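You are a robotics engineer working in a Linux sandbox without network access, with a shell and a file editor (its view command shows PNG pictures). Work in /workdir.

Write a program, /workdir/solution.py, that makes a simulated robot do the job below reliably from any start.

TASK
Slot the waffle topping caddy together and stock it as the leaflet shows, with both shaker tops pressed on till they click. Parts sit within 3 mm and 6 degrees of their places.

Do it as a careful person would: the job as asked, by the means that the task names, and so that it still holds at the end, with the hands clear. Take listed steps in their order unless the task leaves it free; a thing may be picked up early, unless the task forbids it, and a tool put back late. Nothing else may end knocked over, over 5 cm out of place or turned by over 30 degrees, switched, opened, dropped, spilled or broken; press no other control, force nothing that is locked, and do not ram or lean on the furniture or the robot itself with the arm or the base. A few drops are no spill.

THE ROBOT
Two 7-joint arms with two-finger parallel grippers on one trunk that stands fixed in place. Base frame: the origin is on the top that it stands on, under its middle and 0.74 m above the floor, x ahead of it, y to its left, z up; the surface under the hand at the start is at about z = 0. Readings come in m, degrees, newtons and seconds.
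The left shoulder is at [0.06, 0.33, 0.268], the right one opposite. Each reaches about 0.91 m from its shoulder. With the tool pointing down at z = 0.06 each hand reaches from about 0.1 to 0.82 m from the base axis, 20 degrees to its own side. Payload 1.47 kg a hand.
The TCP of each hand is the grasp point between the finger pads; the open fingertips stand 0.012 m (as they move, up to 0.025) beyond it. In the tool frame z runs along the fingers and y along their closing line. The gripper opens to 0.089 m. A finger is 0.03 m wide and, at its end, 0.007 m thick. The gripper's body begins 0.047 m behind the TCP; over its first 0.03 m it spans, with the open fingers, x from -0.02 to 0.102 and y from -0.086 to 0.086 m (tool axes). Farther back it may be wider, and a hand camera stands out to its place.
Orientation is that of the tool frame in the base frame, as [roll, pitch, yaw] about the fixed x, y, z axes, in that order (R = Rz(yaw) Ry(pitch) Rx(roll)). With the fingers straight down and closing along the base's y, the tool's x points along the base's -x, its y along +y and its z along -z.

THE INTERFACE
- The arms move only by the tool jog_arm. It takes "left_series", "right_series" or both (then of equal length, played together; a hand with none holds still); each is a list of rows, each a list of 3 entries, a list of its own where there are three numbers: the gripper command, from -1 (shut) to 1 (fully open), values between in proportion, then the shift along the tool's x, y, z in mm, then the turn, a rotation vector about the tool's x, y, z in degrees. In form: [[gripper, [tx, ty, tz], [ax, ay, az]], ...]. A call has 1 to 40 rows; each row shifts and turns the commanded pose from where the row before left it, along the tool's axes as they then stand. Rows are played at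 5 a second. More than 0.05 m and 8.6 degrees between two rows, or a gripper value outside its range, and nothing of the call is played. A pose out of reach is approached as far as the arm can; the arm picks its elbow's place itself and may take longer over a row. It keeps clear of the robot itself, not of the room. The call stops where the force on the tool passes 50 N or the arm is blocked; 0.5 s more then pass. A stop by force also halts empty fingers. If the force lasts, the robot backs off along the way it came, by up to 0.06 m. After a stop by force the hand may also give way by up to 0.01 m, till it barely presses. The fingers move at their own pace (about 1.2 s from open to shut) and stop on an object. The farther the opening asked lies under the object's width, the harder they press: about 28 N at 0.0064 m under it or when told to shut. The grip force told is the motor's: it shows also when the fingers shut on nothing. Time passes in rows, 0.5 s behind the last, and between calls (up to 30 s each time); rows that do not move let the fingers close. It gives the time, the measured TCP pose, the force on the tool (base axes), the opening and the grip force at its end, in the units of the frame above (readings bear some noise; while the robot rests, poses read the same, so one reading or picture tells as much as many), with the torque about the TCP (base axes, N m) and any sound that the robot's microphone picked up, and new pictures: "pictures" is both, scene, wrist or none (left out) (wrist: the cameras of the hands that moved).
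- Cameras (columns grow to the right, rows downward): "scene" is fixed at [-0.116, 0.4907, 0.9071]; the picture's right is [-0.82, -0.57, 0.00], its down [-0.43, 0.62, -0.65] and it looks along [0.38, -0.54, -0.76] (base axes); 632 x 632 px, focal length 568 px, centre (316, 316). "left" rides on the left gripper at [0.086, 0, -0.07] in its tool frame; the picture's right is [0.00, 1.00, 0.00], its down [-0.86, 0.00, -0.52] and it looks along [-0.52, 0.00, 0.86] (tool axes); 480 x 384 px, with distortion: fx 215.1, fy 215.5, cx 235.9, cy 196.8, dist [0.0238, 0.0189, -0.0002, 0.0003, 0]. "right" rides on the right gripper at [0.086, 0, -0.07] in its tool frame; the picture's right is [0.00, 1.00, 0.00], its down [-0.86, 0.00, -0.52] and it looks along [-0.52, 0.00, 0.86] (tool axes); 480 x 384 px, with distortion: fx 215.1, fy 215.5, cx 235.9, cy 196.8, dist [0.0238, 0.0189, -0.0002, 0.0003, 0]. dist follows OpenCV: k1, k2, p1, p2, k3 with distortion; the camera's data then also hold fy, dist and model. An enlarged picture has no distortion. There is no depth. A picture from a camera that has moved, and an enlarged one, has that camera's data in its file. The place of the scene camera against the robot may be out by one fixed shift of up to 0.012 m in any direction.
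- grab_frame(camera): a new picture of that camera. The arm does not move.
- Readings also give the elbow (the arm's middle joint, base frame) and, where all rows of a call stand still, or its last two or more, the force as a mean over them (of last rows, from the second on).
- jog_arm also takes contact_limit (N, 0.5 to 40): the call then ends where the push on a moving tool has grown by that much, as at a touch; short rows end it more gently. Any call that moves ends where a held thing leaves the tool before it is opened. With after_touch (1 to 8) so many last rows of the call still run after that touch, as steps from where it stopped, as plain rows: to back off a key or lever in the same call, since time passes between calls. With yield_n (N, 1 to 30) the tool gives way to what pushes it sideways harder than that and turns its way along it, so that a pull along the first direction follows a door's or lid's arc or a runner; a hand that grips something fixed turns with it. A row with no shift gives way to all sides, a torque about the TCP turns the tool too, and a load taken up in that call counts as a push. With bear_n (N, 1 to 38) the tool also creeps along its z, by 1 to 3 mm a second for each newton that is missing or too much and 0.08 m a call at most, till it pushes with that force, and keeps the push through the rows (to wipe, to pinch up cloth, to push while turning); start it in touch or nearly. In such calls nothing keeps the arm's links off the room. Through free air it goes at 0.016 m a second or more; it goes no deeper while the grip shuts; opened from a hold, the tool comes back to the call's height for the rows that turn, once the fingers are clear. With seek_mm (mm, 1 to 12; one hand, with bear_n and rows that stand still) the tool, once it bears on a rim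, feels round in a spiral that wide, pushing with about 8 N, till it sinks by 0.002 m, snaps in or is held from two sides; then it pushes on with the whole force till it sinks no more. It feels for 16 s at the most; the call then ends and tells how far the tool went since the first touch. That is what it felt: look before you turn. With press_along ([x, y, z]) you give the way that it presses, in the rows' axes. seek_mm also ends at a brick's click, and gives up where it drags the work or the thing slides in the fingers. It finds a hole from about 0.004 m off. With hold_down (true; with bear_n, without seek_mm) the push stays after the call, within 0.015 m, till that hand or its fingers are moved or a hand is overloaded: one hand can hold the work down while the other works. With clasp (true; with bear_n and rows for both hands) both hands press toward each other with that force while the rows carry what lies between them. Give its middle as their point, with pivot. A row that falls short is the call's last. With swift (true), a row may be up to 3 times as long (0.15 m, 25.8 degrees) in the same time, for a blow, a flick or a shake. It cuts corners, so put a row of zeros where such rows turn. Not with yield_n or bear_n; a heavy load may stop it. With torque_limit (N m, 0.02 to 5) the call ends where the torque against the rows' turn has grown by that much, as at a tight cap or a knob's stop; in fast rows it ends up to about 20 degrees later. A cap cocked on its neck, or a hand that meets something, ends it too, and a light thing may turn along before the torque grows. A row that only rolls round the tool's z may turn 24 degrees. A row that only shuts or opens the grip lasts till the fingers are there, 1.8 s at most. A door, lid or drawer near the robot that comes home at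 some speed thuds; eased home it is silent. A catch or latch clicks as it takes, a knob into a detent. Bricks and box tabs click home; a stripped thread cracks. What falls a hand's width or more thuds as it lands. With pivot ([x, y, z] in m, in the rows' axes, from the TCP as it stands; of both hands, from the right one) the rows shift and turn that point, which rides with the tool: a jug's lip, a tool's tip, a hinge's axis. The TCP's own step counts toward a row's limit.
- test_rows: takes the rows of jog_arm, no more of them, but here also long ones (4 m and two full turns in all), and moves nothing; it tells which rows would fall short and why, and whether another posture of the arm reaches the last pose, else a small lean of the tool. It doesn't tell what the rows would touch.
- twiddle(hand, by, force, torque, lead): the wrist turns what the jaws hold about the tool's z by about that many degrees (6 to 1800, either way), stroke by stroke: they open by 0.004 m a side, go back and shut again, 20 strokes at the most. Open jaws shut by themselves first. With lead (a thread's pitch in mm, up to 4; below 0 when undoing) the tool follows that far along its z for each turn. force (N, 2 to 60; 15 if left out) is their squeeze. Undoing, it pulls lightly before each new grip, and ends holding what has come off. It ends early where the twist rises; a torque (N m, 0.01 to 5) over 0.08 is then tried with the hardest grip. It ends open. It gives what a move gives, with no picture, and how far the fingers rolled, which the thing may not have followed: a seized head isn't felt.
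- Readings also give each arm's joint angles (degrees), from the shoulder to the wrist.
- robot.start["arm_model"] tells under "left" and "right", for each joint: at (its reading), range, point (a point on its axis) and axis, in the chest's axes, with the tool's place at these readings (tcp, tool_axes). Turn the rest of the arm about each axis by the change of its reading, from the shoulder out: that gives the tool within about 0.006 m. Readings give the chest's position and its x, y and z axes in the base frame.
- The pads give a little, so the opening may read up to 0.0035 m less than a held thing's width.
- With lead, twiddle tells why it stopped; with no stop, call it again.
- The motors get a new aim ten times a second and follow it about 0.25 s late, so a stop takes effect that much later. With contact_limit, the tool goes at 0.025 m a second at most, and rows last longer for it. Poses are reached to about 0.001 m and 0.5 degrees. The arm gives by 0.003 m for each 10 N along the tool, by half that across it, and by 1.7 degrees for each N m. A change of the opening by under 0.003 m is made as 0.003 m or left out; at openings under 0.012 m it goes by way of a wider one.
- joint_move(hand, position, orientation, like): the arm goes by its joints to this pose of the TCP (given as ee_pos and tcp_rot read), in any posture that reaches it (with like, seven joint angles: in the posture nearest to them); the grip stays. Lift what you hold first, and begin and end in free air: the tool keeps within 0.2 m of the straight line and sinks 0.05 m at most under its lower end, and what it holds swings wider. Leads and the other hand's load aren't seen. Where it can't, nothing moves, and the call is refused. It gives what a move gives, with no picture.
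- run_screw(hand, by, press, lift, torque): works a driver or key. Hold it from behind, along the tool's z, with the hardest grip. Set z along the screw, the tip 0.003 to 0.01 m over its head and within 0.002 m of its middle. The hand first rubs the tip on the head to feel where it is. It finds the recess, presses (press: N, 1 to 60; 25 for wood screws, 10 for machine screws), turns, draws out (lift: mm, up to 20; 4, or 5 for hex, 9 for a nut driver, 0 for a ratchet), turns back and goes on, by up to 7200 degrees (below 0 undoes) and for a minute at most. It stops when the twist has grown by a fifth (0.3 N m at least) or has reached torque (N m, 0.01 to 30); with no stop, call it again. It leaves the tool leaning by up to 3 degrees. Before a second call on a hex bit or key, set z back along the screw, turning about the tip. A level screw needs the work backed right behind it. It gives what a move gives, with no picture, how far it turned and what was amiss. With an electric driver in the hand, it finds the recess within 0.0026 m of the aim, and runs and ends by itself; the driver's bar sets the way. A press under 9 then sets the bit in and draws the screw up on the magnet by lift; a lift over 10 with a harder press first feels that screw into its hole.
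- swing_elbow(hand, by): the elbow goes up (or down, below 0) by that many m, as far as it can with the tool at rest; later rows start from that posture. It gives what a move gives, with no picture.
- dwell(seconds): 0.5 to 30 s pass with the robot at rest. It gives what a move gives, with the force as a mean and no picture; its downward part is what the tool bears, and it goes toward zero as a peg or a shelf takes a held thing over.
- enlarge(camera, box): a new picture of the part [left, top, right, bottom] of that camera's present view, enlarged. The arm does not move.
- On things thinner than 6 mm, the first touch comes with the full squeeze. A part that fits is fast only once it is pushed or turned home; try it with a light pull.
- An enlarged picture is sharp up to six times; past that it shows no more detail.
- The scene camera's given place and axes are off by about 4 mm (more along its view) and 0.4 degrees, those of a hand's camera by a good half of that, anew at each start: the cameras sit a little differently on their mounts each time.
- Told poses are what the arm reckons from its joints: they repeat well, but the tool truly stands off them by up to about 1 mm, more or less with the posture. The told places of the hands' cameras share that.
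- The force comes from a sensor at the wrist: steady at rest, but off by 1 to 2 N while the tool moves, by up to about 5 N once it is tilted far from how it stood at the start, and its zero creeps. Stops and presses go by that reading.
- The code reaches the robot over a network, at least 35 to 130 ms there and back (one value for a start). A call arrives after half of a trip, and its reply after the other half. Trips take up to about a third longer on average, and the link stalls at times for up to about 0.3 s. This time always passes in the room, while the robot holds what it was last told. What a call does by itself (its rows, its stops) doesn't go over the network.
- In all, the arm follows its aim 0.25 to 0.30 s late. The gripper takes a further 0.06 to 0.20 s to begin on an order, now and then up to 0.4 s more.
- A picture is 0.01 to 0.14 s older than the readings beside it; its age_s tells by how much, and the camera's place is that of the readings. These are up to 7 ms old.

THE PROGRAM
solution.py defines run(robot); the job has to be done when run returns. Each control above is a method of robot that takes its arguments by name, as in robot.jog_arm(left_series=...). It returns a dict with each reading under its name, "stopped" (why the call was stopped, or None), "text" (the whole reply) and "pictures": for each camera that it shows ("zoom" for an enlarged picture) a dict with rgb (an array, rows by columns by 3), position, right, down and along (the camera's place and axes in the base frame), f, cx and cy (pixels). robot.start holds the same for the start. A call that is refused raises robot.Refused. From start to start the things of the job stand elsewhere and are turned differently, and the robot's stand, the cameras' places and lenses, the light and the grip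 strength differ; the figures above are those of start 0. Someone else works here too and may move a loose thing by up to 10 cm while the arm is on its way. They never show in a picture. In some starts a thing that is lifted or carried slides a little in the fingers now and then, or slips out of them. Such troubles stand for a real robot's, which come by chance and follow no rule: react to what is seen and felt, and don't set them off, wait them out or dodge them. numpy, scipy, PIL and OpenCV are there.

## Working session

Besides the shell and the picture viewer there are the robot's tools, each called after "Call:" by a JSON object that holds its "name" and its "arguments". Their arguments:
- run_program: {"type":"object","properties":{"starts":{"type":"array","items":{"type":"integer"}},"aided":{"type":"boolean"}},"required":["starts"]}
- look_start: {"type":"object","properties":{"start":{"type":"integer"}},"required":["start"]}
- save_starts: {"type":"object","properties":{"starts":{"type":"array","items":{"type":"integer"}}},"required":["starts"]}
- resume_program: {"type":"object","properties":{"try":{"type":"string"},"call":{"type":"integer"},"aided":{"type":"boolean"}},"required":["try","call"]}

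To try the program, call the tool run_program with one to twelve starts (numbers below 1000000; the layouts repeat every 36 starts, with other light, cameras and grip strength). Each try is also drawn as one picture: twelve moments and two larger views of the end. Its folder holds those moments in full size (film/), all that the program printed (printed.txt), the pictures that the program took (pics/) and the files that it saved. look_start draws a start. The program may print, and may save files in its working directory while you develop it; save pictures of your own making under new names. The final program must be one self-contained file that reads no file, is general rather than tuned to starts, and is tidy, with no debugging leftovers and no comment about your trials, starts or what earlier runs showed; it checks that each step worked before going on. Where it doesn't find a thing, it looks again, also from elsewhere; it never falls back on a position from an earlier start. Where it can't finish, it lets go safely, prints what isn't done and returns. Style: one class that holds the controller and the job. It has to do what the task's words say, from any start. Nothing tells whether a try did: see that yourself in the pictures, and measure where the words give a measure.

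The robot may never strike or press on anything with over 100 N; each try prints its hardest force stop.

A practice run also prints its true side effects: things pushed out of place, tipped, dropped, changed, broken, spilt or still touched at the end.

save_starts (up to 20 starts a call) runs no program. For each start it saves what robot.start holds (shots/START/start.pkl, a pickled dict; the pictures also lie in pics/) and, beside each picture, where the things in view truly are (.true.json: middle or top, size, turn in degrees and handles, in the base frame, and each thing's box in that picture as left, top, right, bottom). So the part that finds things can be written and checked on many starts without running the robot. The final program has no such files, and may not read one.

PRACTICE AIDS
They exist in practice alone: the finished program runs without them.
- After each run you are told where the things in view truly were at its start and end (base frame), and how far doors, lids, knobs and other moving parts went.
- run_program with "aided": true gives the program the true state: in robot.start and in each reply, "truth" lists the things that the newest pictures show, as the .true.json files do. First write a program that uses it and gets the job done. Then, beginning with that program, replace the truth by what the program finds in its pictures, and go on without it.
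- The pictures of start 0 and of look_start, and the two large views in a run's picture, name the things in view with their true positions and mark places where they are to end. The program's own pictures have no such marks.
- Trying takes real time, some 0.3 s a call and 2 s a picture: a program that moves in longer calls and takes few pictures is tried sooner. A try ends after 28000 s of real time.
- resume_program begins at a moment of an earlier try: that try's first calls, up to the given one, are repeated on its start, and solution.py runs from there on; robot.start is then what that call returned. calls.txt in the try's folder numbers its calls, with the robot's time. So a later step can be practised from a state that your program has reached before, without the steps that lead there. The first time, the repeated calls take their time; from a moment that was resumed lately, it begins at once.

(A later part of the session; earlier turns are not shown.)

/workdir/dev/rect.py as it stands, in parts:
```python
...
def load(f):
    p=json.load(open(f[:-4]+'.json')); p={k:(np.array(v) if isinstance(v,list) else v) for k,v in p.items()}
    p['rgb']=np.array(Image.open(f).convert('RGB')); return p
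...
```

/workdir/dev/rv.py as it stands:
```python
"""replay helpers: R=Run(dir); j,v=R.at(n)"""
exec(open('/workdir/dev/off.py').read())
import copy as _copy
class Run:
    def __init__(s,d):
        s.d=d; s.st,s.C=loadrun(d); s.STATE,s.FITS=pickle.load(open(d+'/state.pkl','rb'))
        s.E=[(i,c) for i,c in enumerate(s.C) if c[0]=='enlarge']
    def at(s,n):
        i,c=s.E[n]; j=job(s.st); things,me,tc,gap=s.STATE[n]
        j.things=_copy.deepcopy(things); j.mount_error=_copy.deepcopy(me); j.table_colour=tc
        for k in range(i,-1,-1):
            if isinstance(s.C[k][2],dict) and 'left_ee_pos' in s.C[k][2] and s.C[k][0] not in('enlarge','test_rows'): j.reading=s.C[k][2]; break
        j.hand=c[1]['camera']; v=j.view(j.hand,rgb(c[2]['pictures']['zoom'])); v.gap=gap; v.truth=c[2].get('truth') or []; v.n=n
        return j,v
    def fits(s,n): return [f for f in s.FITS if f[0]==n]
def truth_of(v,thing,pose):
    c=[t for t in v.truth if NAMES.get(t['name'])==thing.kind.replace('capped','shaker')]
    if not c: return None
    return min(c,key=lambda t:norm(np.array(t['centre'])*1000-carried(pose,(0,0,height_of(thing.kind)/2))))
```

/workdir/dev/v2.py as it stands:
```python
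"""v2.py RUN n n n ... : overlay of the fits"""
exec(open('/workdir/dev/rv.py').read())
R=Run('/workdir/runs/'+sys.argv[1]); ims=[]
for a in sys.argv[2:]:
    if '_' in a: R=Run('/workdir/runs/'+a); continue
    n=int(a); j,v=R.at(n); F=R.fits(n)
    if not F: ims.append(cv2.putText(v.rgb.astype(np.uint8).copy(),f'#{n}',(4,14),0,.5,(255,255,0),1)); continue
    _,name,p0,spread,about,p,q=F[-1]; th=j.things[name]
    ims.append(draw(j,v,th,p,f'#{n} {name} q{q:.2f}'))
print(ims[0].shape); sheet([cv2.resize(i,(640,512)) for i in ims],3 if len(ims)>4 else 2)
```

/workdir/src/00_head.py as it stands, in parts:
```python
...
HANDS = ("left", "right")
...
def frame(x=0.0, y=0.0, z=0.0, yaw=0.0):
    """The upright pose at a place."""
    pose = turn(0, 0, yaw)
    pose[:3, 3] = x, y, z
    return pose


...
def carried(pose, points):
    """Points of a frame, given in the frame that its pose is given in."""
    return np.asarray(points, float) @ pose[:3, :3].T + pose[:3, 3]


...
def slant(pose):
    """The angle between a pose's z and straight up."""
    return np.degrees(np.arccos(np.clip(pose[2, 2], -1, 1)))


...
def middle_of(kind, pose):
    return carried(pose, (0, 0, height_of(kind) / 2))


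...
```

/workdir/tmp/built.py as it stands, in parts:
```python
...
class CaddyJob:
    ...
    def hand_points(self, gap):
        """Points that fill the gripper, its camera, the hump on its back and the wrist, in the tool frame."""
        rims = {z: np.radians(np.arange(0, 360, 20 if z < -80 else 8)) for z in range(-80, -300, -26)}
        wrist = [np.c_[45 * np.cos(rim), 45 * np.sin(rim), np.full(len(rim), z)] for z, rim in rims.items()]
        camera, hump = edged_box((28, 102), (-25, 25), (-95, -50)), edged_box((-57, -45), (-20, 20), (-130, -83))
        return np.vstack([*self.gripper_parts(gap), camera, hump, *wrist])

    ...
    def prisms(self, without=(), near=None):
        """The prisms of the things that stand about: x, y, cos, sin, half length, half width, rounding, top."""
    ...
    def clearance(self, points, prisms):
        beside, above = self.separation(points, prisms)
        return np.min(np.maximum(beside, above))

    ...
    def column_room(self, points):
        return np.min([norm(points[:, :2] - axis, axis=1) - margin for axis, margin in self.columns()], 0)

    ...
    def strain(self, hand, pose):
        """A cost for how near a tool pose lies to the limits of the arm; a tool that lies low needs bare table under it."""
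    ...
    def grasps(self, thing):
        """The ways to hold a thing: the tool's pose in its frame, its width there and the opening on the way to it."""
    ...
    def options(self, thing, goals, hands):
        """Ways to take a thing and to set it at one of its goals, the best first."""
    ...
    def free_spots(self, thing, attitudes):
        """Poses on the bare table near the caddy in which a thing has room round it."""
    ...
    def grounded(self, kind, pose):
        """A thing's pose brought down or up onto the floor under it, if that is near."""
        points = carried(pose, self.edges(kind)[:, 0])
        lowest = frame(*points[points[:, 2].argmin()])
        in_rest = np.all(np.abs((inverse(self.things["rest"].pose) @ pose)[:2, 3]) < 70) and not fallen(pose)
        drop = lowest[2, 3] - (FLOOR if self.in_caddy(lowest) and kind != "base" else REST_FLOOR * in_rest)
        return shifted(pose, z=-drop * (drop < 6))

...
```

Call:
{"name": "run_program", "arguments": {"starts": [147,140,141,142,143,144,145,146,148,149], "aided": true}}

```text
start 147: the program ran to its end; ended at 1104 s after 730 calls; force stops 0; side effects: none; picture: runs/054_start147/film.png
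truly, at the start (base frame, m): cross divider middle [0.215, 0.431, 0.028], turned -108.0 degrees; cross divider middle [0.267, 0.414, 0.028], turned -108.0 degrees; handle board middle [0.32, 0.397, 0.072], turned -108.0 degrees; toppings sign middle [0.148, 0.12, 0.022], turned -90.0 degrees; sugar shaker middle [0.421, 0.076, 0.043], turned 172.0 degrees; cinnamon shaker middle [0.201, -0.152, 0.043], turned 118.0 degrees; strawberry sauce bottle middle [0.392, -0.106, 0.065], turned -84.0 degrees; caramel sauce bottle middle [0.434, -0.353, 0.065], turned -47.0 degrees; sprinkles jar middle [0.428, -0.193, 0.044], turned 29.0 degrees; blueberry jar middle [0.411, 0.182, 0.044], turned 155.0 degrees; shaker top middle [0.056, -0.09, 0.009], turned 167.0 degrees; shaker top middle [0.322, -0.244, 0.009], turned -91.0 degrees; leaflet middle [0.599, -0.188, 0.133], turned -92.0 degrees; scrap tray middle [0.398, 0.663, 0.015], turned -92.0 degrees; caddy base middle [0.273, 0.101, 0.024], turned -92.0 degrees; divider rest middle [0.267, 0.414, 0.011], turned -108.0 degrees
truly, at the end (base frame, m): cross divider middle [0.274, 0.134, 0.031], turned -2.0 degrees; cross divider middle [0.272, 0.068, 0.031], turned -2.0 degrees; handle board middle [0.272, 0.1, 0.075], turned 88.0 degrees; toppings sign middle [0.148, 0.12, 0.022], turned -90.0 degrees; sugar shaker middle [0.421, 0.076, 0.043], turned 172.0 degrees; cinnamon shaker middle [0.201, -0.152, 0.043], turned 118.0 degrees; strawberry sauce bottle middle [0.392, -0.106, 0.065], turned -84.0 degrees; caramel sauce bottle middle [0.434, -0.353, 0.065], turned -47.0 degrees; sprinkles jar middle [0.428, -0.193, 0.044], turned 29.0 degrees; blueberry jar middle [0.411, 0.182, 0.044], turned 155.0 degrees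; shaker top middle [0.056, -0.09, 0.009], turned 167.0 degrees; shaker top middle [0.322, -0.244, 0.009], turned -91.0 degrees

start 140: the program ran to its end; ended at 732 s after 488 calls; force stops 0; side effects: none; picture: runs/054_start140/film.png
truly, at the start (base frame, m): cross divider middle [0.231, 0.248, 0.028], turned -57.0 degrees; cross divider middle [0.277, 0.278, 0.028], turned -57.0 degrees; handle board middle [0.323, 0.308, 0.072], turned -57.0 degrees; toppings sign middle [0.479, 0.259, 0.022], turned 129.0 degrees; sugar shaker middle [0.37, -0.501, 0.043], turned 19.0 degrees; cinnamon shaker middle [0.212, -0.261, 0.043], turned 36.0 degrees; strawberry sauce bottle middle [0.395, -0.257, 0.065], turned -108.0 degrees; caramel sauce bottle middle [0.5, 0.008, 0.065], turned -83.0 degrees; sprinkles jar middle [0.242, -0.475, 0.044], turned -120.0 degrees; blueberry jar middle [0.173, -0.126, 0.044], turned -134.0 degrees; shaker top middle [0.414, 0.01, 0.009], turned -72.0 degrees; shaker top middle [0.505, -0.438, 0.009], turned -44.0 degrees; caddy base middle [0.292, -0.043, 0.024], turned -84.0 degrees; divider rest middle [0.277, 0.278, 0.011], turned -57.0 degrees; leaflet middle [0.652, -0.288, 0.133], turned -84.0 degrees
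truly, at the end (base frame, m): cross divider middle [0.29, -0.01, 0.031], turned 5.0 degrees; cross divider middle [0.296, -0.075, 0.031], turned 6.0 degrees; handle board middle [0.293, -0.043, 0.075], turned -84.0 degrees; toppings sign middle [0.479, 0.259, 0.022], turned 129.0 degrees; sugar shaker middle [0.37, -0.501, 0.043], turned 19.0 degrees; cinnamon shaker middle [0.212, -0.261, 0.043], turned 36.0 degrees; strawberry sauce bottle middle [0.395, -0.257, 0.065], turned -108.0 degrees; caramel sauce bottle middle [0.5, 0.008, 0.065], turned -83.0 degrees; sprinkles jar middle [0.242, -0.475, 0.044], turned -120.0 degrees; blueberry jar middle [0.173, -0.126, 0.044], turned -134.0 degrees; shaker top middle [0.415, 0.01, 0.009], turned -72.0 degrees; shaker top middle [0.505, -0.438, 0.009], turned -44.0 degrees

start 141: the program ran to its end; ended at 755 s after 516 calls; force stops 0; side effects: none; picture: runs/054_start141/film.png
truly, at the start (base frame, m): cross divider middle [0.213, 0.214, 0.028], turned -56.0 degrees; cross divider middle [0.259, 0.245, 0.028], turned -56.0 degrees; handle board middle [0.304, 0.276, 0.072], turned -56.0 degrees; toppings sign middle [0.174, -0.041, 0.022], turned -47.0 degrees; sugar shaker middle [0.443, 0.062, 0.043], turned -75.0 degrees; cinnamon shaker middle [0.27, -0.193, 0.043], turned -99.0 degrees; strawberry sauce bottle middle [0.461, -0.34, 0.065], turned -19.0 degrees; caramel sauce bottle middle [0.416, -0.098, 0.065], turned 42.0 degrees; sprinkles jar middle [0.473, -0.436, 0.044], turned 82.0 degrees; blueberry jar middle [0.434, -0.204, 0.044], turned 166.0 degrees; shaker top middle [0.36, -0.277, 0.009], turned 111.0 degrees; shaker top middle [0.241, -0.389, 0.009],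 turned 75.0 degrees; caddy base middle [0.288, 0.001, 0.024], turned -83.0 degrees; divider rest middle [0.259, 0.245, 0.011], turned -56.0 degrees; leaflet middle [0.653, -0.237, 0.133], turned -83.0 degrees
truly, at the end (base frame, m): cross divider middle [0.284, 0.032, 0.031], turned 7.0 degrees; cross divider middle [0.293, -0.033, 0.031], turned 7.0 degrees; handle board middle [0.289, 0.0, 0.075], turned -83.0 degrees; toppings sign middle [0.174, -0.041, 0.022], turned -47.0 degrees; sugar shaker middle [0.467, 0.066, 0.043], turned -71.0 degrees; cinnamon shaker middle [0.27, -0.193, 0.043], turned -99.0 degrees; strawberry sauce bottle middle [0.461, -0.34, 0.065], turned -19.0 degrees; caramel sauce bottle middle [0.416, -0.098, 0.065], turned 42.0 degrees; sprinkles jar middle [0.473, -0.436, 0.044], turned 82.0 degrees; blueberry jar middle [0.434, -0.204, 0.044], turned 166.0 degrees; shaker top middle [0.36, -0.277, 0.009], turned 111.0 degrees; shaker top middle [0.241, -0.389, 0.009], turned 75.0 degrees

start 142: the program ran to its end; ended at 3545 s after 2456 calls; force stops 0; side effects: none; picture: runs/054_start142/film.png
truly, at the start (base frame, m): cross divider middle [0.232, -0.169, 0.028], turned -119.0 degrees; handle board middle [0.28, -0.195, 0.072], turned -119.0 degrees; toppings sign middle [0.167, -0.457, 0.022], turned -27.0 degrees; sugar shaker middle [0.391, -0.591, 0.043], turned 44.0 degrees; cinnamon shaker middle [0.504, -0.348, 0.043], turned -159.0 degrees; strawberry sauce bottle middle [0.477, -0.428, 0.065], turned -70.0 degrees; caramel sauce bottle middle [0.189, -0.551, 0.065], turned -114.0 degrees; sprinkles jar middle [0.441, -0.846, 0.044], turned 93.0 degrees; blueberry jar middle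 [0.411, -0.674, 0.044], turned 48.0 degrees; shaker top middle [0.192, -0.38, 0.009], turned -10.0 degrees; shaker top middle [0.269, -0.687, 0.009], turned -128.0 degrees; scrap tray middle [0.38, 0.158, 0.015], turned -86.0 degrees; divider rest middle [0.232, -0.169, 0.011], turned -119.0 degrees
truly, at the end (base frame, m): cross divider middle [0.319, -0.444, 0.031], turned -175.0 degrees; cross divider middle [0.324, -0.509, 0.031], turned 5.0 degrees; handle board middle [0.332, -0.319, 0.067], turned -1.0 degrees; toppings sign middle [0.43, -0.26, 0.022], turned 0.0 degrees; sugar shaker middle [0.392, -0.598, 0.043], turned 39.0 degrees; cinnamon shaker middle [0.504, -0.348, 0.043], turned -159.0 degrees; strawberry sauce bottle middle [0.477, -0.428, 0.065], turned -70.0 degrees; caramel sauce bottle middle [0.189, -0.551, 0.065], turned -114.0 degrees; sprinkles jar middle [0.441, -0.846, 0.044], turned 93.0 degrees; blueberry jar middle [0.411, -0.674, 0.044], turned 48.0 degrees; shaker top middle [0.07, -0.601, 0.009], turned -81.0 degrees; shaker top middle [0.269, -0.687, 0.009], turned -128.0 degrees
Stopped, as all attempts with the board failed. Not done: board, blueberry jar, strawberry bottle, caramel bottle, sprinkles jar, sugar shaker, cinnamon shaker, first shaker top, second shaker top, sign.

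start 143: the program ran to its end; ended at 1109 s after 708 calls; force stops 0; side effects: none; picture: runs/054_start143/film.png
truly, at the start (base frame, m): cross divider middle [0.295, 0.256, 0.028], turned -61.0 degrees; cross divider middle [0.344, 0.282, 0.028], turned -61.0 degrees; handle board middle [0.392, 0.309, 0.072], turned -61.0 degrees; toppings sign middle [0.159, 0.059, 0.022], turned 126.0 degrees; sugar shaker middle [0.403, 0.088, 0.043], turned 166.0 degrees; cinnamon shaker middle [0.166, -0.025, 0.043], turned 11.0 degrees; strawberry sauce bottle middle [0.273, -0.271, 0.065], turned 63.0 degrees; caramel sauce bottle middle [0.296, -0.142, 0.065], turned -64.0 degrees; sprinkles jar middle [0.414, -0.323, 0.044], turned 169.0 degrees; blueberry jar middle [0.051, -0.212, 0.044], turned 171.0 degrees; shaker top middle [0.39, -0.167, 0.009], turned -9.0 degrees; shaker top middle [0.105, -0.127, 0.009], turned 47.0 degrees; leaflet middle [0.589, -0.256, 0.133], turned -96.0 degrees; caddy base middle [0.285, 0.043, 0.024], turned -95.0 degrees; divider rest middle [0.344, 0.282, 0.011], turned -61.0 degrees
truly, at the end (base frame, m): cross divider middle [0.288, 0.076, 0.031], turned 175.0 degrees; cross divider middle [0.282, 0.011, 0.031], turned -6.0 degrees; handle board middle [0.285, 0.043, 0.075], turned -95.0 degrees; toppings sign middle [0.159, 0.059, 0.022], turned 126.0 degrees; sugar shaker middle [0.403, 0.088, 0.043], turned 166.0 degrees; cinnamon shaker middle [0.166, -0.025, 0.043], turned 11.0 degrees; strawberry sauce bottle middle [0.273, -0.271, 0.065], turned 63.0 degrees; caramel sauce bottle middle [0.296, -0.142, 0.065], turned -64.0 degrees; sprinkles jar middle [0.414, -0.323, 0.044], turned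 169.0 degrees; blueberry jar middle [0.051, -0.212, 0.044], turned 171.0 degrees; shaker top middle [0.39, -0.167, 0.009], turned -9.0 degrees; shaker top middle [0.105, -0.127, 0.009], turned 47.0 degrees

start 144: the program ran to its end; ended at 989 s after 694 calls; force stops 0; side effects: none; picture: runs/054_start144/film.png
truly, at the start (base frame, m): cross divider middle [0.408, 0.213, 0.028], turned -67.0 degrees; cross divider middle [0.459, 0.235, 0.028], turned -67.0 degrees; handle board middle [0.509, 0.256, 0.072], turned -67.0 degrees; toppings sign middle [0.221, 0.202, 0.022], turned 80.0 degrees; sugar shaker middle [0.411, -0.317, 0.043], turned -29.0 degrees; cinnamon shaker middle [0.344, -0.169, 0.043], turned 159.0 degrees; strawberry sauce bottle middle [0.142, -0.195, 0.065], turned 1.0 degrees; caramel sauce bottle middle [0.3, -0.275, 0.065], turned -114.0 degrees; sprinkles jar middle [0.201, -0.283, 0.044], turned -165.0 degrees; blueberry jar middle [0.161, -0.016, 0.044], turned -93.0 degrees; shaker top middle [0.409, 0.058, 0.009], turned -13.0 degrees; shaker top middle [0.432, -0.14, 0.009], turned 33.0 degrees; caddy base middle [0.289, 0.014, 0.024], turned -93.0 degrees; thumb nut middle [0.276, 0.626, 0.008], turned -93.0 degrees; portion wheel middle [0.332, 0.733, 0.026], turned -93.0 degrees; leaflet middle [0.6, -0.309, 0.133], turned -94.0 degrees
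truly, at the end (base frame, m): cross divider middle [0.291, 0.044, 0.031], turned 177.0 degrees; cross divider middle [0.287, -0.021, 0.031], turned 177.0 degrees; handle board middle [0.289, 0.011, 0.075], turned -93.0 degrees; toppings sign middle [0.221, 0.202, 0.022], turned 80.0 degrees; sugar shaker middle [0.411, -0.317, 0.043], turned -29.0 degrees; cinnamon shaker middle [0.344, -0.169, 0.043], turned 159.0 degrees; strawberry sauce bottle middle [0.142, -0.195, 0.065], turned 1.0 degrees; caramel sauce bottle middle [0.3, -0.275, 0.065], turned -114.0 degrees; sprinkles jar middle [0.201, -0.283, 0.044], turned -165.0 degrees; blueberry jar middle [0.161, -0.016, 0.044], turned -93.0 degrees; shaker top middle [0.409, 0.058, 0.009], turned -13.0 degrees; shaker top middle [0.432, -0.14, 0.009], turned 33.0 degrees

start 145: the program ran to its end; ended at 543 s after 385 calls; force stops 0; side effects: none; picture: runs/054_start145/film.png
truly, at the start (base frame, m): handle board middle [0.256, -0.021, 0.072], turned -87.0 degrees; toppings sign middle [0.447, -0.266, 0.022], turned 27.0 degrees; sugar shaker middle [0.53, -0.72, 0.043], turned -23.0 degrees; cinnamon shaker middle [0.39, -0.465, 0.043], turned -96.0 degrees; strawberry sauce bottle middle [0.286, -0.694, 0.065], turned -106.0 degrees; caramel sauce bottle middle [0.415, -0.54, 0.065], turned 41.0 degrees; sprinkles jar middle [0.318, -0.787, 0.044], turned 149.0 degrees; blueberry jar middle [0.492, -0.611, 0.044], turned -77.0 degrees; shaker top middle [0.081, -0.539, 0.009], turned -113.0 degrees; shaker top middle [0.065, -0.426, 0.009], turned 146.0 degrees; divider rest middle [0.201, -0.024, 0.011], turned -87.0 degrees; scrap tray middle [0.367, 0.258, 0.015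], turned -84.0 degrees; caddy base middle [0.316, -0.316, 0.024], turned -84.0 degrees
truly, at the end (base frame, m): cross divider middle [0.313, -0.283, 0.031], turned -174.0 degrees; cross divider middle [0.319, -0.348, 0.031], turned 6.0 degrees; handle board middle [0.316, -0.316, 0.075], turned 96.0 degrees; toppings sign middle [0.447, -0.266, 0.022], turned 27.0 degrees; sugar shaker middle [0.53, -0.72, 0.043], turned -23.0 degrees; cinnamon shaker middle [0.39, -0.465, 0.043], turned -96.0 degrees; strawberry sauce bottle middle [0.286, -0.694, 0.065], turned -106.0 degrees; caramel sauce bottle middle [0.415, -0.54, 0.065], turned 41.0 degrees; sprinkles jar middle [0.318, -0.787, 0.044], turned 149.0 degrees; blueberry jar middle [0.492, -0.611, 0.044], turned -77.0 degrees; shaker top middle [0.081, -0.539, 0.009], turned -113.0 degrees; shaker top middle [0.23, -0.54, 0.009], turned -155.0 degrees

start 146: the program ran to its end; ended at 970 s after 695 calls; force stops 0; side effects: none; picture: runs/054_start146/film.png
truly, at the start (base frame, m): cross divider middle [0.258, 0.465, 0.028], turned -73.0 degrees; cross divider middle [0.311, 0.481, 0.028], turned -73.0 degrees; handle board middle [0.364, 0.497, 0.072], turned -73.0 degrees; toppings sign middle [0.508, 0.397, 0.022], turned -130.0 degrees; sugar shaker middle [0.086, -0.063, 0.043], turned 97.0 degrees; cinnamon shaker middle [0.484, 0.256, 0.043], turned 34.0 degrees; caramel sauce bottle middle [0.087, -0.22, 0.065], turned -145.0 degrees; sprinkles jar middle [0.322, -0.002, 0.044], turned -140.0 degrees; blueberry jar middle [0.384, -0.206, 0.044], turned -90.0 degrees; shaker top middle [0.385, 0.136, 0.009], turned -131.0 degrees; shaker top middle [0.336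, -0.093, 0.009], turned 31.0 degrees; divider rest middle [0.311, 0.481, 0.011], turned -73.0 degrees; leaflet middle [0.578, -0.101, 0.133], turned -94.0 degrees; caddy base middle [0.266, 0.203, 0.024], turned -94.0 degrees; scrap tray middle [0.419, 0.758, 0.015], turned -94.0 degrees
truly, at the end (base frame, m): cross divider middle [0.268, 0.235, 0.031], turned 176.0 degrees; cross divider middle [0.264, 0.17, 0.031], turned -4.0 degrees; handle board middle [0.266, 0.203, 0.075], turned 86.0 degrees; toppings sign middle [0.513, 0.392, 0.022], turned -128.0 degrees; sugar shaker middle [0.086, -0.063, 0.043], turned 97.0 degrees; cinnamon shaker middle [0.484, 0.256, 0.043], turned 34.0 degrees; sprinkles jar middle [0.322, -0.002, 0.044], turned -140.0 degrees; blueberry jar middle [0.384, -0.206, 0.044], turned -90.0 degrees; shaker top middle [0.385, 0.136, 0.009], turned -131.0 degrees

start 148: the program ran to its end; ended at 672 s after 441 calls; force stops 0; side effects: none; picture: runs/054_start148/film.png
truly, at the start (base frame, m): cross divider middle [0.34, 0.315, 0.028], turned -74.0 degrees; cross divider middle [0.393, 0.33, 0.028], turned -74.0 degrees; handle board middle [0.446, 0.346, 0.072], turned -74.0 degrees; toppings sign middle [0.192, 0.214, 0.022], turned -112.0 degrees; sugar shaker middle [0.379, -0.165, 0.043], turned 22.0 degrees; cinnamon shaker middle [0.182, -0.182, 0.043], turned 112.0 degrees; strawberry sauce bottle middle [0.377, -0.248, 0.065], turned 157.0 degrees; caramel sauce bottle middle [0.368, -0.35, 0.065], turned 50.0 degrees; sprinkles jar middle [0.28, -0.268, 0.044], turned -106.0 degrees; blueberry jar middle [0.496, 0.072, 0.044], turned -18.0 degrees; shaker top middle [0.261, -0.168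, 0.009], turned 105.0 degrees; shaker top middle [0.103, -0.157, 0.009], turned -91.0 degrees; divider rest middle [0.393, 0.33, 0.011], turned -74.0 degrees; caddy base middle [0.301, 0.024, 0.024], turned -91.0 degrees; scrap tray middle [0.425, 0.586, 0.015], turned -91.0 degrees; leaflet middle [0.628, -0.264, 0.133], turned -91.0 degrees
truly, at the end (base frame, m): cross divider middle [0.303, 0.056, 0.031], turned -1.0 degrees; cross divider middle [0.301, -0.009, 0.031], turned 179.0 degrees; handle board middle [0.302, 0.023, 0.075], turned -91.0 degrees; toppings sign middle [0.192, 0.214, 0.022], turned -112.0 degrees; sugar shaker middle [0.379, -0.165, 0.043], turned 22.0 degrees; cinnamon shaker middle [0.182, -0.182, 0.043], turned 112.0 degrees; strawberry sauce bottle middle [0.377, -0.248, 0.065], turned 157.0 degrees; caramel sauce bottle middle [0.368, -0.35, 0.065], turned 50.0 degrees; sprinkles jar middle [0.28, -0.268, 0.044], turned -106.0 degrees; blueberry jar middle [0.497, 0.071, 0.044], turned -18.0 degrees; shaker top middle [0.261, -0.168, 0.009], turned 105.0 degrees

start 149: the program ran to its end; ended at 868 s after 558 calls; force stops 0; side effects: none; picture: runs/054_start149/film.png
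truly, at the start (base frame, m): cross divider middle [0.434, 0.118, 0.028], turned -46.0 degrees; cross divider middle [0.473, 0.156, 0.028], turned -46.0 degrees; handle board middle [0.512, 0.195, 0.072], turned -46.0 degrees; toppings sign middle [0.112, -0.071, 0.022], turned -46.0 degrees; sugar shaker middle [0.093, -0.193, 0.043], turned -101.0 degrees; cinnamon shaker middle [0.19, -0.487, 0.043], turned -89.0 degrees; strawberry sauce bottle middle [0.498, -0.467, 0.065], turned 25.0 degrees; caramel sauce bottle middle [0.448, -0.065, 0.065], turned 5.0 degrees; sprinkles jar middle [0.269, -0.404, 0.044], turned 77.0 degrees; blueberry jar middle [0.498, -0.227, 0.044], turned -84.0 degrees; shaker top middle [0.41, -0.248, 0.009], turned -46.0 degrees; shaker top middle [0.322, -0.3, 0.009], turned 91.0 degrees; caddy base middle [0.31, -0.103, 0.024], turned -85.0 degrees; divider rest middle [0.473, 0.156, 0.011], turned -46.0 degrees; leaflet middle [0.668, -0.351, 0.133], turned -85.0 degrees
truly, at the end (base frame, m): cross divider middle [0.308, -0.071, 0.031], turned -174.0 degrees; cross divider middle [0.314, -0.136, 0.031], turned -175.0 degrees; handle board middle [0.311, -0.103, 0.075], turned -85.0 degrees; toppings sign middle [0.112, -0.071, 0.022], turned -46.0 degrees; sugar shaker middle [0.093, -0.193, 0.043], turned -101.0 degrees; cinnamon shaker middle [0.19, -0.487, 0.043], turned -89.0 degrees; strawberry sauce bottle middle [0.498, -0.467, 0.065], turned 25.0 degrees; caramel sauce bottle middle [0.448, -0.065, 0.065], turned 5.0 degrees; sprinkles jar middle [0.269, -0.404, 0.044], turned 77.0 degrees; blueberry jar middle [0.498, -0.227, 0.044], turned -84.0 degrees; shaker top middle [0.41, -0.248, 0.009], turned -46.0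 degrees; shaker top middle [0.322, -0.3, 0.009], turned 91.0 degrees
```

```bash
cd /workdir; for d in runs/054_*; do echo "== $d"; grep -E "TROUBLE|EXAMINE|CHOOSE|DRAG" $d/log.txt | sed -E "s/TROUBLE RuntimeError: (the )?//; s/(first|second) divider|board//; s/EXAMINE +\[[^]]*\] [0-9]+ ([0-9.]+) slant ([0-9]+) \[[^,]*, [^,]*, ([-0-9]+).*/E\1,s\2,z\3/; s/CHOOSE +\('(.)[a-z]*', ([0-9.]+), [0-9]+, 'grasp', ([0-9]+).*/\1g\3/; s/CHOOSE +None.*/none/; s/ couldn.t be.*//; s/^[0-9]+ +//; s/^[0-9]+$//" | tr '\n' ';' | tr -s ';' | cut -c1-1100; echo; done
```

```text
== runs/054_start140
rg0;DROPPED ;E0.60,s0,z44;lg1;slipped out of the left hand;E0.66,s0,z22;lg0;lg0;DROPPED ;E0.68,s0,z22;rg0;lg0;DROPPED ;E0.54,s89,z35;lg7;lg0;has slid in the left hand;lg4;

== runs/054_start141
rg0;DROPPED ;E0.08,s93,z70;E0.11,s0,z27;E0.02,s9,z47;E0.06,s16,z77;E0.58,s93,z35;lg6;lg0;rg0;DROPPED ;E0.72,s0,z23;lg0;lg0;DROPPED ;E0.51,s53,z42;lg7;lg0;has moved;lg0;

== runs/054_start142
CHOOSE second shaker top ('right', 12.8, 0, 'grasp', 2, [70.0, -600.0]) [194.0, -379.0];second shaker top has moved;CHOOSE second shaker top ('right', 25.7, 345, 'grasp', 1, [70.0, -600.0]) [194.0, -314.0];CHOOSE sign ('right', 10.1, 0, 'grasp', 1, [370.0, -240.0]) [166.0, -458.0];rg0;DROPPED ;E0.53,s0,z45;rg1;rg0;DROPPED ;E0.42,s180,z25;none;CHOOSE sign ('right', 12.3, 0, 'grasp', 2, [430.0, -260.0]) [370.0, -240.0];none;FREE-DRAG  [114.0, 37.0];E0.42,s180,z24;E0.45,s6,z72;none;FREE-DRAG  [97.0, 71.0];E0.37,s180,z24;none;FREE-DRAG  [102.0, 63.0];E0.42,s179,z24;none;FREE-DRAG  [99.0, 68.0];E0.52,s0,z23;rg0;rg0;DROPPED ;E0.48,s93,z16;rg6;rg0;has moved;E0.56,s90,z3;rg6;rg0;doesn't go in;rg1;doesn't go in;rg4;doesn't go in;rg1;doesn't go in;rg4;doesn't go in;rg2;doesn't go in;rg5;doesn't go in;rg2;doesn't go in;rg5;doesn't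 go in;rg3;doesn't go in;rg3;doesn't go in;

== runs/054_start143
lg0;DROPPED ;E0.55,s90,z11;none;lg8;E0.60,s90,z3;lg6;lg0;lg0;DROPPED ;E0.62,s97,z16;none;none;FREE-DRAG  [-57.0, 17.0];E0.57,s90,z3;none;rg10;E0.73,s90,z3;none;rg8;E0.68,s90,z3;none;rg8;has moved;E0.67,s90,z3;none;rg12;E0.68,s90,z3;lg6;lg0;lg0;DROPPED ;E0.62,s0,z65;lg0;

== runs/054_start144
lg0;DROPPED ;E0.67,s90,z3;none;lg9;E0.73,s90,z3;lg7;lg0;lg0;DROPPED ;E0.59,s90,z3;lg6;lg0;lg0;DROPPED ;E0.52,s86,z23;EXAMINE second shaker top [139, 140, 141, 142, 143] 1 0.05 slant 180 [396.0, -115.0, 7.0] err [-31.2, -30.3, 1.5];EXAMINE second shaker top [144, 145, 146, 147, 148] 1 0.09 slant 180 [214.0, 139.0, 4.0] err [-113.1, 177.9, 5.3];EXAMINE second shaker top [160, 161, 162, 163, 164] 1 0.00 slant 0 [409.0, 58.0, 8.0] err [-0.1, 0.2, 0.5];EXAMINE second shaker top [165, 166, 167, 168, 169] 1 0.00 slant 0 [409.0, 58.0, 8.0] err [0.2, 0.1, 0.5];EXAMINE second shaker top [188, 189, 190, 191, 192] 1 0.12 slant 180 [276.0, 616.0, 9.0] err [109.3, -563.7, 2.6];EXAMINE second shaker top [193, 194, 195, 196, 197] 1 0.04 slant 180 [507.0, 188.0, 13.0] err [-3.3, -163.4, -3.6];lg7;lg0;

== runs/054_start145
CHOOSE first shaker top ('right', 19.1, 270, 'grasp', 3, [230.0, -540.0]) [67.0, -423.0];rg0;DROPPED ;E0.61,s0,z22;rg1;rg0;DROPPED ;E0.64,s0,z22;rg0;right hand can't get to the ;rg4;rg0;DROPPED ;E0.50,s0,z66;rg0;

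== runs/054_start146
lg0;DROPPED ;E0.63,s0,z30;rg0;lg0;DROPPED ;E0.55,s0,z22;lg0;lg0;DROPPED ;E0.55,s63,z32;EXAMINE sign [109, 110, 111, 112, 113] 2 0.00 slant 0 [508.0, 397.0, 22.0] err [-2.6, -5.0, -0.0] -0.5;EXAMINE sign [114, 115, 116, 117, 118] 4 0.00 slant 0 [508.0, 397.0, 22.0] err [-3.0, -4.5, -1.4] -0.5;EXAMINE sign [119, 120, 121, 122, 123] 1 0.00 slant 0 [508.0, 397.0, 22.0] err [-4.9, -2.7, 0.0] -0.5;EXAMINE sign [124, 125, 126, 127, 128] 1 0.02 slant 56 [526.0, 384.0, 66.0] err [15.6, 5.8, -43.8] 1.6;EXAMINE sign [134, 135, 136, 137, 138] 2 0.00 slant 0 [508.0, 397.0, 22.0] err [-5.1, 2.5, -0.0] -0.5;EXAMINE sign [139, 140, 141, 142, 143] 2 0.00 slant 0 [508.0, 397.0, 22.0] err [-2.2, -5.2, 0.0] -0.5;EXAMINE sign [144, 145, 146, 147, 148] 2 0.00 slant 0 [508.0, 397.0, 22.0] err [-3.1, -4.5, -1.5] -0.5;EXAMINE sign [149, 150, 151, 152, 153] 1 0.00 slant 0 [508.0, 397.0, 22.0] err [-4.9, -2.8, -0.0] -0.5;EXAMINE sign [154, 155, 156, 157, 158] 1 0.01 slant 61 [541.0, 405.0, 68.0] err [25.6, -18.1, -45.5] 0.5;EXAMINE sign [171, 172, 173, 174, 175] 6 0.08 slant 10 [520.0, 388.0, 37.0] err [8.9, 2

== runs/054_start147
lg1;DROPPED ;E0.52,s0,z21;rg0;lg0;DROPPED ;E0.50,s88,z19;none;none;FREE-DRAG  [5.0, -60.0];E0.46,s89,z13;none;lg9;E0.58,s90,z2;lg7;lg0;has moved;E0.60,s90,z0;lg6;slipped out of the left hand;E0.65,s90,z2;lg7;lg0;has moved;E0.49,s90,z0;lg6;lg0;slipped out of the left hand;E0.55,s0,z23;lg4;lg0;DROPPED ;E0.46,s0,z67;lg0;

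== runs/054_start148
lg0;DROPPED ;E0.72,s22,z52;lg5;lg0;lg0;DROPPED ;E0.73,s0,z22;rg0;lg0;DROPPED ;E0.58,s93,z13;lg6;lg0;

== runs/054_start149
lg0;DROPPED ;E0.75,s0,z22;rg0;rg0;DROPPED ;E0.30,s96,z10;lg6;has moved;E0.64,s90,z2;lg6;lg0;lg0;DROPPED ;E0.55,s102,z17;none;none;FREE-DRAG  [-110.0, 49.0];E0.55,s90,z3;lg7;rg0;has moved;E0.36,s62,z34;rg6;rg0;
```

```bash
cd /workdir; grep -n "see base" runs/054_start142/log.txt | awk '{print}' | cut -c1-130 | awk 'NR<4 || /d \[-?[0-9]{2}|d \[[^,]*, -?([3-9]|[0-9]{2})\./ || /q0.[0-4]/' | head -12; n=$(grep -n "board doesn't go in" runs/054_start142/log.txt | head -1 | cut -d: -f1); sed -n "$((n-40)),$((n))p" runs/054_start142/log.txt | cut -c1-130 | awk '!s[$2]++ || /lower/'; grep "DONE\|MISS" -B1 runs/054_start142/log.txt | cut -c1-130
```

```text
1:48  #12 r see base q0.90 d [0.4, 0.3, 3.5] [0.0, 0.0, 2.1] err [2.9, -1.6, -3.5] 0.1
15:104  #26 r see base q0.90 d [4.2, -5.9, 2.9] [0.0, 0.0, 0.0] err [4.4, -1.5, -2.9] 0.1
25:172  #44 r see base q0.90 d [0.9, -0.7, 0.0] [0.0, 0.0, 0.0] err [-1.2, 1.5, -0.0] 0.5
1138  #217 r see board q0.92 d [-0.3, 0.3, 0.6] [0.0, 0.2, -0.2] err [-0.0, -0.1, 1.0] 0.5
1138  #218 r see base q0.83 d [0.1, 0.3, 0.0] [0.0, 0.0, -0.1] err [0.0, 0.0, -0.0] 0.4
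1148   lower 12 3 free foot 46.6
1151   lower 33.6 8 STOP after 15.9 foot 30.3
1154  #219 r see board q0.93 d [0.4, -0.2, -0.2] [-0.0, -0.0, 0.2] 
1154  #220 r see base q0.84 d [0.3, -0.1, 0.0] [0.0, 0.0, -0.1] 
1165   lower 12 3 free foot 46.4
1167   lower 33.4 8 STOP after 16.1 foot 30.1
1171  #221 r see board q0.92 d [-0.1, -0.0, -0.1] [0.0, -0.1, -0.0] err [-0.7, 0.0, 1.0] 0.4
1171  #222 r see base q0.84 d [-0.1, -0.3, 0.0] [0.0, 0.0, 0.1] err [0.3, 0.4, -0.0] 0.4
1180   lower 12 3 free foot 45.7
1182   lower 32.7 8 STOP after 16.3 foot 29.6
1186  #223 r see board q0.92 d [0.1, 0.2, -0.1] [-0.0, -0.0, -0.0] err [-0.4, 0.0, 0.8] 0.2
1186  #224 r see base q0.80 d [-0.2, 0.2, 0.0] [0.0, 0.0, -0.0] err [0.1, 0.2, -0.0] 0.4
1194   lower 12 3 free foot 45.8
1196   lower 32.8 8 STOP after 16.1 foot 29.8
1200  #225 r see board q0.92 d [0.0, 0.1, 0.1] [-0.0, -0.0, 0.1] err [-0.4, -0.1, 1.1] 0.3
1200  #226 r see base q0.83 d [0.8, -0.1, 0.0] [0.0, 0.0, 0.0] err [-0.1, 0.3, 0.0] 0.5
1208   lower 12 3 free foot 46.0
1210   lower 33.0 8 STOP after 16.4 foot 29.6
1213  #227 r see board q0.93 d [0.3, -0.5, -0.0] [0.0, -0.1, 0.1] err [-0.3, 0.6, 0.5] 0.4
1213  #228 r see base q0.85 d [-0.3, -0.6, 0.0] [0.0, 0.0, 0.0] err [0.6, 0.9, -0.0] 0.5
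1223   lower 12 3 free foot 46.2
1225   lower 33.2 8 STOP after 16.4 foot 29.7
1229  #229 r see board q0.91 d [-0.4, 0.5, 0.1] [0.0, 0.0, -0.3] err [-0.9, -0.3, 0.9] 0.1
1229  #230 r see base q0.81 d [-0.3, 0.2, 0.0] [0.0, 0.0, -0.1] err [0.2, 0.8, -0.0] 0.4
1236   lower 12 3 STOP after 11.3 foot 46.9
PRINT Trying again, as the board doesn't go in.
377   lower 9.5 5 STOP after 5.3 foot 7.9
377   MISS first divider [0.6, 0.2, -0.1] [0.5, 0.1, 0.1]
--
380  #80 r see first divider q0.90 d [0.8, 0.4, 0.0] [0.0, 0.0, 0.1] err [-0.6, -0.2, 0.1] 0.4
380 DONE first divider
--
800   lower 8.7 5 STOP after 3.8 foot 9.0
800   MISS second divider [0.3, 0.1, 1.0] [0.1, -0.4, -0.2]
--
804  #167 r see second divider q0.82 d [0.8, -0.0, 0.0] [0.0, 0.0, -0.1] 
804 DONE second divider
```

```bash
cd /workdir; python dev/v2.py 054_start142 80 167 218; grep -n "second divider" runs/054_start142/log.txt | grep "EXAMINE\|#1[56]" | cut -c1-150
```

```text
(384, 480, 3)
4:58  #15 r see second divider q0.75 d [2.5, -0.2, 1.1] [0.0, 0.0, 1.3] err [2.5, -1.7, -1.1] 0.3
100:436 EXAMINE second divider [88, 89, 90, 91, 92] 7 0.42 slant 180 [359.0, -179.0, 25.0] 
121:531 EXAMINE second divider [103, 104, 105, 106, 107] 5 0.42 slant 180 [383.0, -188.0, 24.0] err [-0.2, 0.3, -1.2] 0.5 TILT 180
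135:626 EXAMINE second divider [126, 127, 128, 129, 130] 7 0.37 slant 180 [383.0, -183.0, 24.0] err [-0.8, 0.8, -0.6] 0.3 TILT 180
147:692 EXAMINE second divider [139, 140, 141, 142, 143] 5 0.42 slant 179 [383.0, -183.0, 24.0] err [-1.3, 1.2, -0.8] 0.1 TILT 180
159:752 EXAMINE second divider [152, 153, 154, 155, 156] 7 0.52 slant 0 [384.0, -180.0, 23.0] 
164:770  #160 r see second divider q0.76 d [-1.0, -0.1, 0.0] [0.0, 0.0, 0.1] 
165:772  #161 r see second divider q0.75 d [-0.0, -0.0, 0.0] [0.0, 0.0, 0.0] 
167:786  #162 r see second divider q0.78 d [-1.0, -0.2, -0.0] [0.0, -1.0, 0.3] err [-1.2, -0.2, 0.9] 0.5 TILT 180
168:786  #162 r see second divider q0.73 d [-1.1, -0.2, -0.4] [0.0, -1.2, 0.2] err [-1.3, -0.2, 1.4] 0.4 TILT 180
169:786  #162 r see second divider q0.66 d [-1.8, -0.1, 10.2] [0.0, -2.0, 0.2] err [-2.4, -0.4, 6.7] 0.4 TILT 180
170:788  #163 r see second divider q0.84 d [0.2, 0.0, 0.5] [0.0, -0.0, 0.1] err [-1.1, 0.1, 0.4] 0.1 TILT 180
171:788  #163 r see second divider q0.84 d [0.2, 0.0, 0.5] [0.0, -0.0, 0.1] err [-1.1, 0.1, 0.4] 0.1 TILT 180
172:788  #163 r see second divider q0.51 d [-1.8, 0.4, 2.2] [0.0, -2.2, 0.0] err [-4.0, -0.2, 14.8] 0.1 TILT 180
173:791  #164 r see second divider q0.85 d [0.2, 0.0, 0.0] [-0.0, -0.1, 0.1] err [-1.1, 0.0, -0.4] 0.6 TILT 180
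174:791  #164 r see second divider q0.85 d [0.2, 0.0, 0.0] [-0.0, -0.1, 0.1] err [-1.1, 0.0, -0.4] 0.6 TILT 180
175:791  #164 r see second divider q0.75 d [0.0, 0.0, 13.9] [-0.0, -0.4, 0.1] err [-1.5, -0.0, 1.8] 0.6 TILT 180
182:804  #167 r see second divider q0.82 d [0.8, -0.0, 0.0] [0.0, 0.0, -0.1] 
```

View /workdir/tmp/a.png

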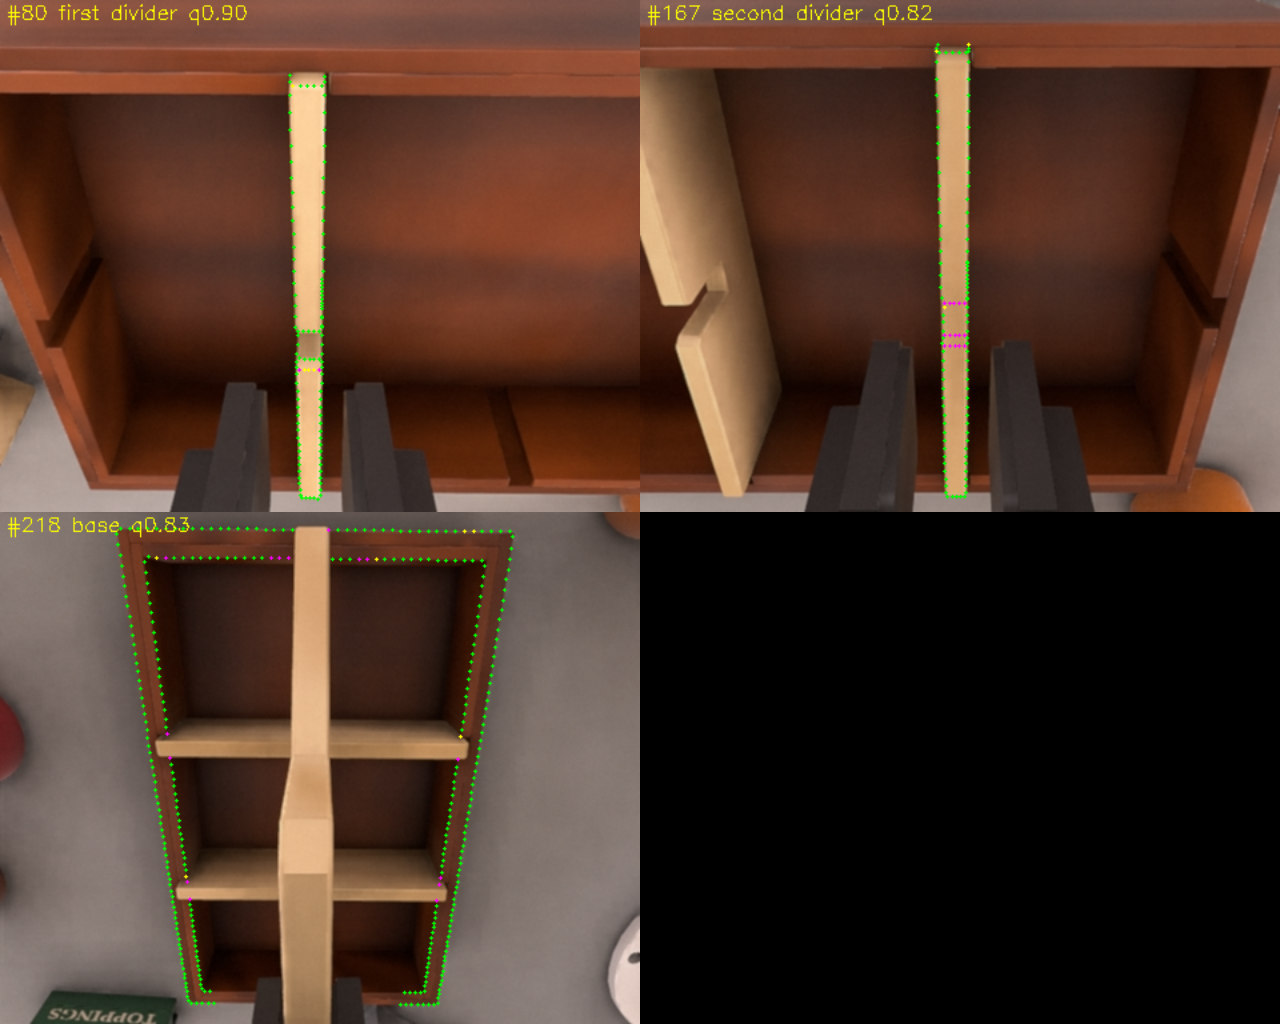

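```bash
cd /workdir; grep -E "CHOOSE second|EXAMINE second" runs/054_start143/log.txt | cut -c1-130; cat > /tmp/t.py <<'E'
__name__='x'
exec(open('/workdir/dev/mc.py').read())
ims=[]
for d,name in (('/workdir/runs/054_start143','second divider'),('/workdir/runs/054_start144','first divider')):
  R=Run(d); EX,bt=pickle.load(open(d+'/ex.pkl','rb'))
  for e in EX:
    if e[1]!=name: continue
    j,v=R.at(e[0][-1]); j.bare_table=bt; th=j.things[name]; th.lost=False; th.pose=j.grounded('divider',e[4])
    O=j.options(th,j.free_spots(th,[frame()]),HANDS); pr=j.prisms((name,)); s=''
    for i,(g,w,o) in enumerate(j.grasps(th)):
        if i in (6,7):
            for sp in (0,180):
                p=th.pose@frame(yaw=sp)@g
                if slant(p)>125: P=carried(p,j.hand_points(o)); s+=f' | {i} low {P[:,2].min():.1f} room {j.clearance(P,pr):.0f} col {j.column_room(P).min():.0f} '+str([round(float(j.strain(h,p)),1) for h in HANDS])
    print(middle_of('divider',th.pose).round(1),round(slant(th.pose),1),len(O),s)
E
python /tmp/t.py
```

```text
463 CHOOSE second divider ('left', 4.3, 0, 'grasp', 0, [281.0, 11.0]) [343.0, 282.0]
511 EXAMINE second divider [97, 98, 99, 100, 101] 5 0.62 slant 97 [271.0, 175.0, 16.0] err [-0.3, 0.6, -0.2] -0.3 TILT 96
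526 CHOOSE second divider None [272.0, 198.0]
526 CHOOSE second divider None [272.0, 198.0]
576 EXAMINE second divider [111, 112, 113, 114, 115] 6 0.57 slant 90 [236.0, 185.0, 3.0] err [-0.4, 0.7, 0.3] -0.3 TILT 90
591 CHOOSE second divider None [238.0, 208.0]
608 CHOOSE second divider ('right', 13.1, 0, 'grasp', 10, [298.0, -440.0]) [238.0, 208.0]
688 EXAMINE second divider [131, 132, 133, 134, 135] 4 0.73 slant 90 [312.0, -420.0, 3.0] err [-1.0, -0.2, 0.1] 0.0 TILT 90
688 CHOOSE second divider None [300.0, -440.0]
700 CHOOSE second divider ('right', 11.7, 0, 'grasp', 8, [298.0, -440.0]) [300.0, -440.0]
752 EXAMINE second divider [143, 144, 145, 146, 147] 4 0.68 slant 90 [310.0, -420.0, 3.0] err [-1.0, 0.8, 0.3] -0.1 TILT 90
764 CHOOSE second divider None [298.0, -440.0]
780 CHOOSE second divider ('right', 13.1, 0, 'grasp', 8, [298.0, -440.0]) [298.0, -440.0]
811 EXAMINE second divider [154, 155, 156, 157, 158] 3 0.67 slant 90 [378.0, -489.0, 3.0] err [-0.7, 0.1, 0.1] -0.3 TILT 90
811 CHOOSE second divider None [366.0, -509.0]
822 CHOOSE second divider ('right', 12.0, 180, 'grasp', 12, [582.0, 80.0]) [366.0, -509.0]
884 EXAMINE second divider [169, 170, 171, 172, 173] 8 0.68 slant 90 [571.0, 101.0, 3.0] err [0.4, -0.5, 0.3] -0.2 TILT 90
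907 CHOOSE second divider ('left', 18.9, 0, 'grasp', 6, [490.0, 420.0]) [583.0, 81.0]
960 CHOOSE second divider ('left', 3.8, 180, 'grasp', 0, [281.0, 11.0]) [490.0, 420.0]
[271.3 175.1  16.7] 97.4 0  | 6 low -2.1 room -4 col 110 [0.4, 3.0] | 7 low 9.7 room -4 col 159 [0.4, 2.3]
[236.2 185.3   3. ] 90.0 0  | 6 low 1.1 room -4 col 88 [0.5, 4.1] | 7 low 1.1 room -4 col 128 [0.4, 3.2]
[ 311.6 -420.     3. ] 90.0 0  | 6 low 1.1 room -15 col 150 [inf, 0.5] | 7 low 1.1 room 22 col 88 [inf, 0.4]
[ 309.8 -419.6    3. ] 90.0 3  | 6 low 1.1 room -14 col 148 [inf, 0.5] | 7 low 1.1 room 24 col 86 [11.0, 0.4]
[ 377.6 -488.5    3. ] 90.0 0  | 6 low 1.1 room 8 col 234 [inf, 0.6] | 7 low 1.1 room 9 col 168 [inf, 0.5]
[571.2 100.7   3. ] 90.0 11  | 6 low 1.1 room 66 col 384 [1.3, 7.4] | 7 low 1.1 room 33 col 337 [1.6, 1.0]
[310.7 184.4   3. ] 90.0 4  | 6 low 1.1 room 3 col 94 [0.5, 2.1] | 7 low 1.1 room -4 col 158 [0.6, 2.8]
[130.3 578.5   3. ] 90.0 5  | 6 low 1.1 room 80 col 63 [2.6, inf] | 7 low 1.1 room 146 col 129 [0.5, inf]
```

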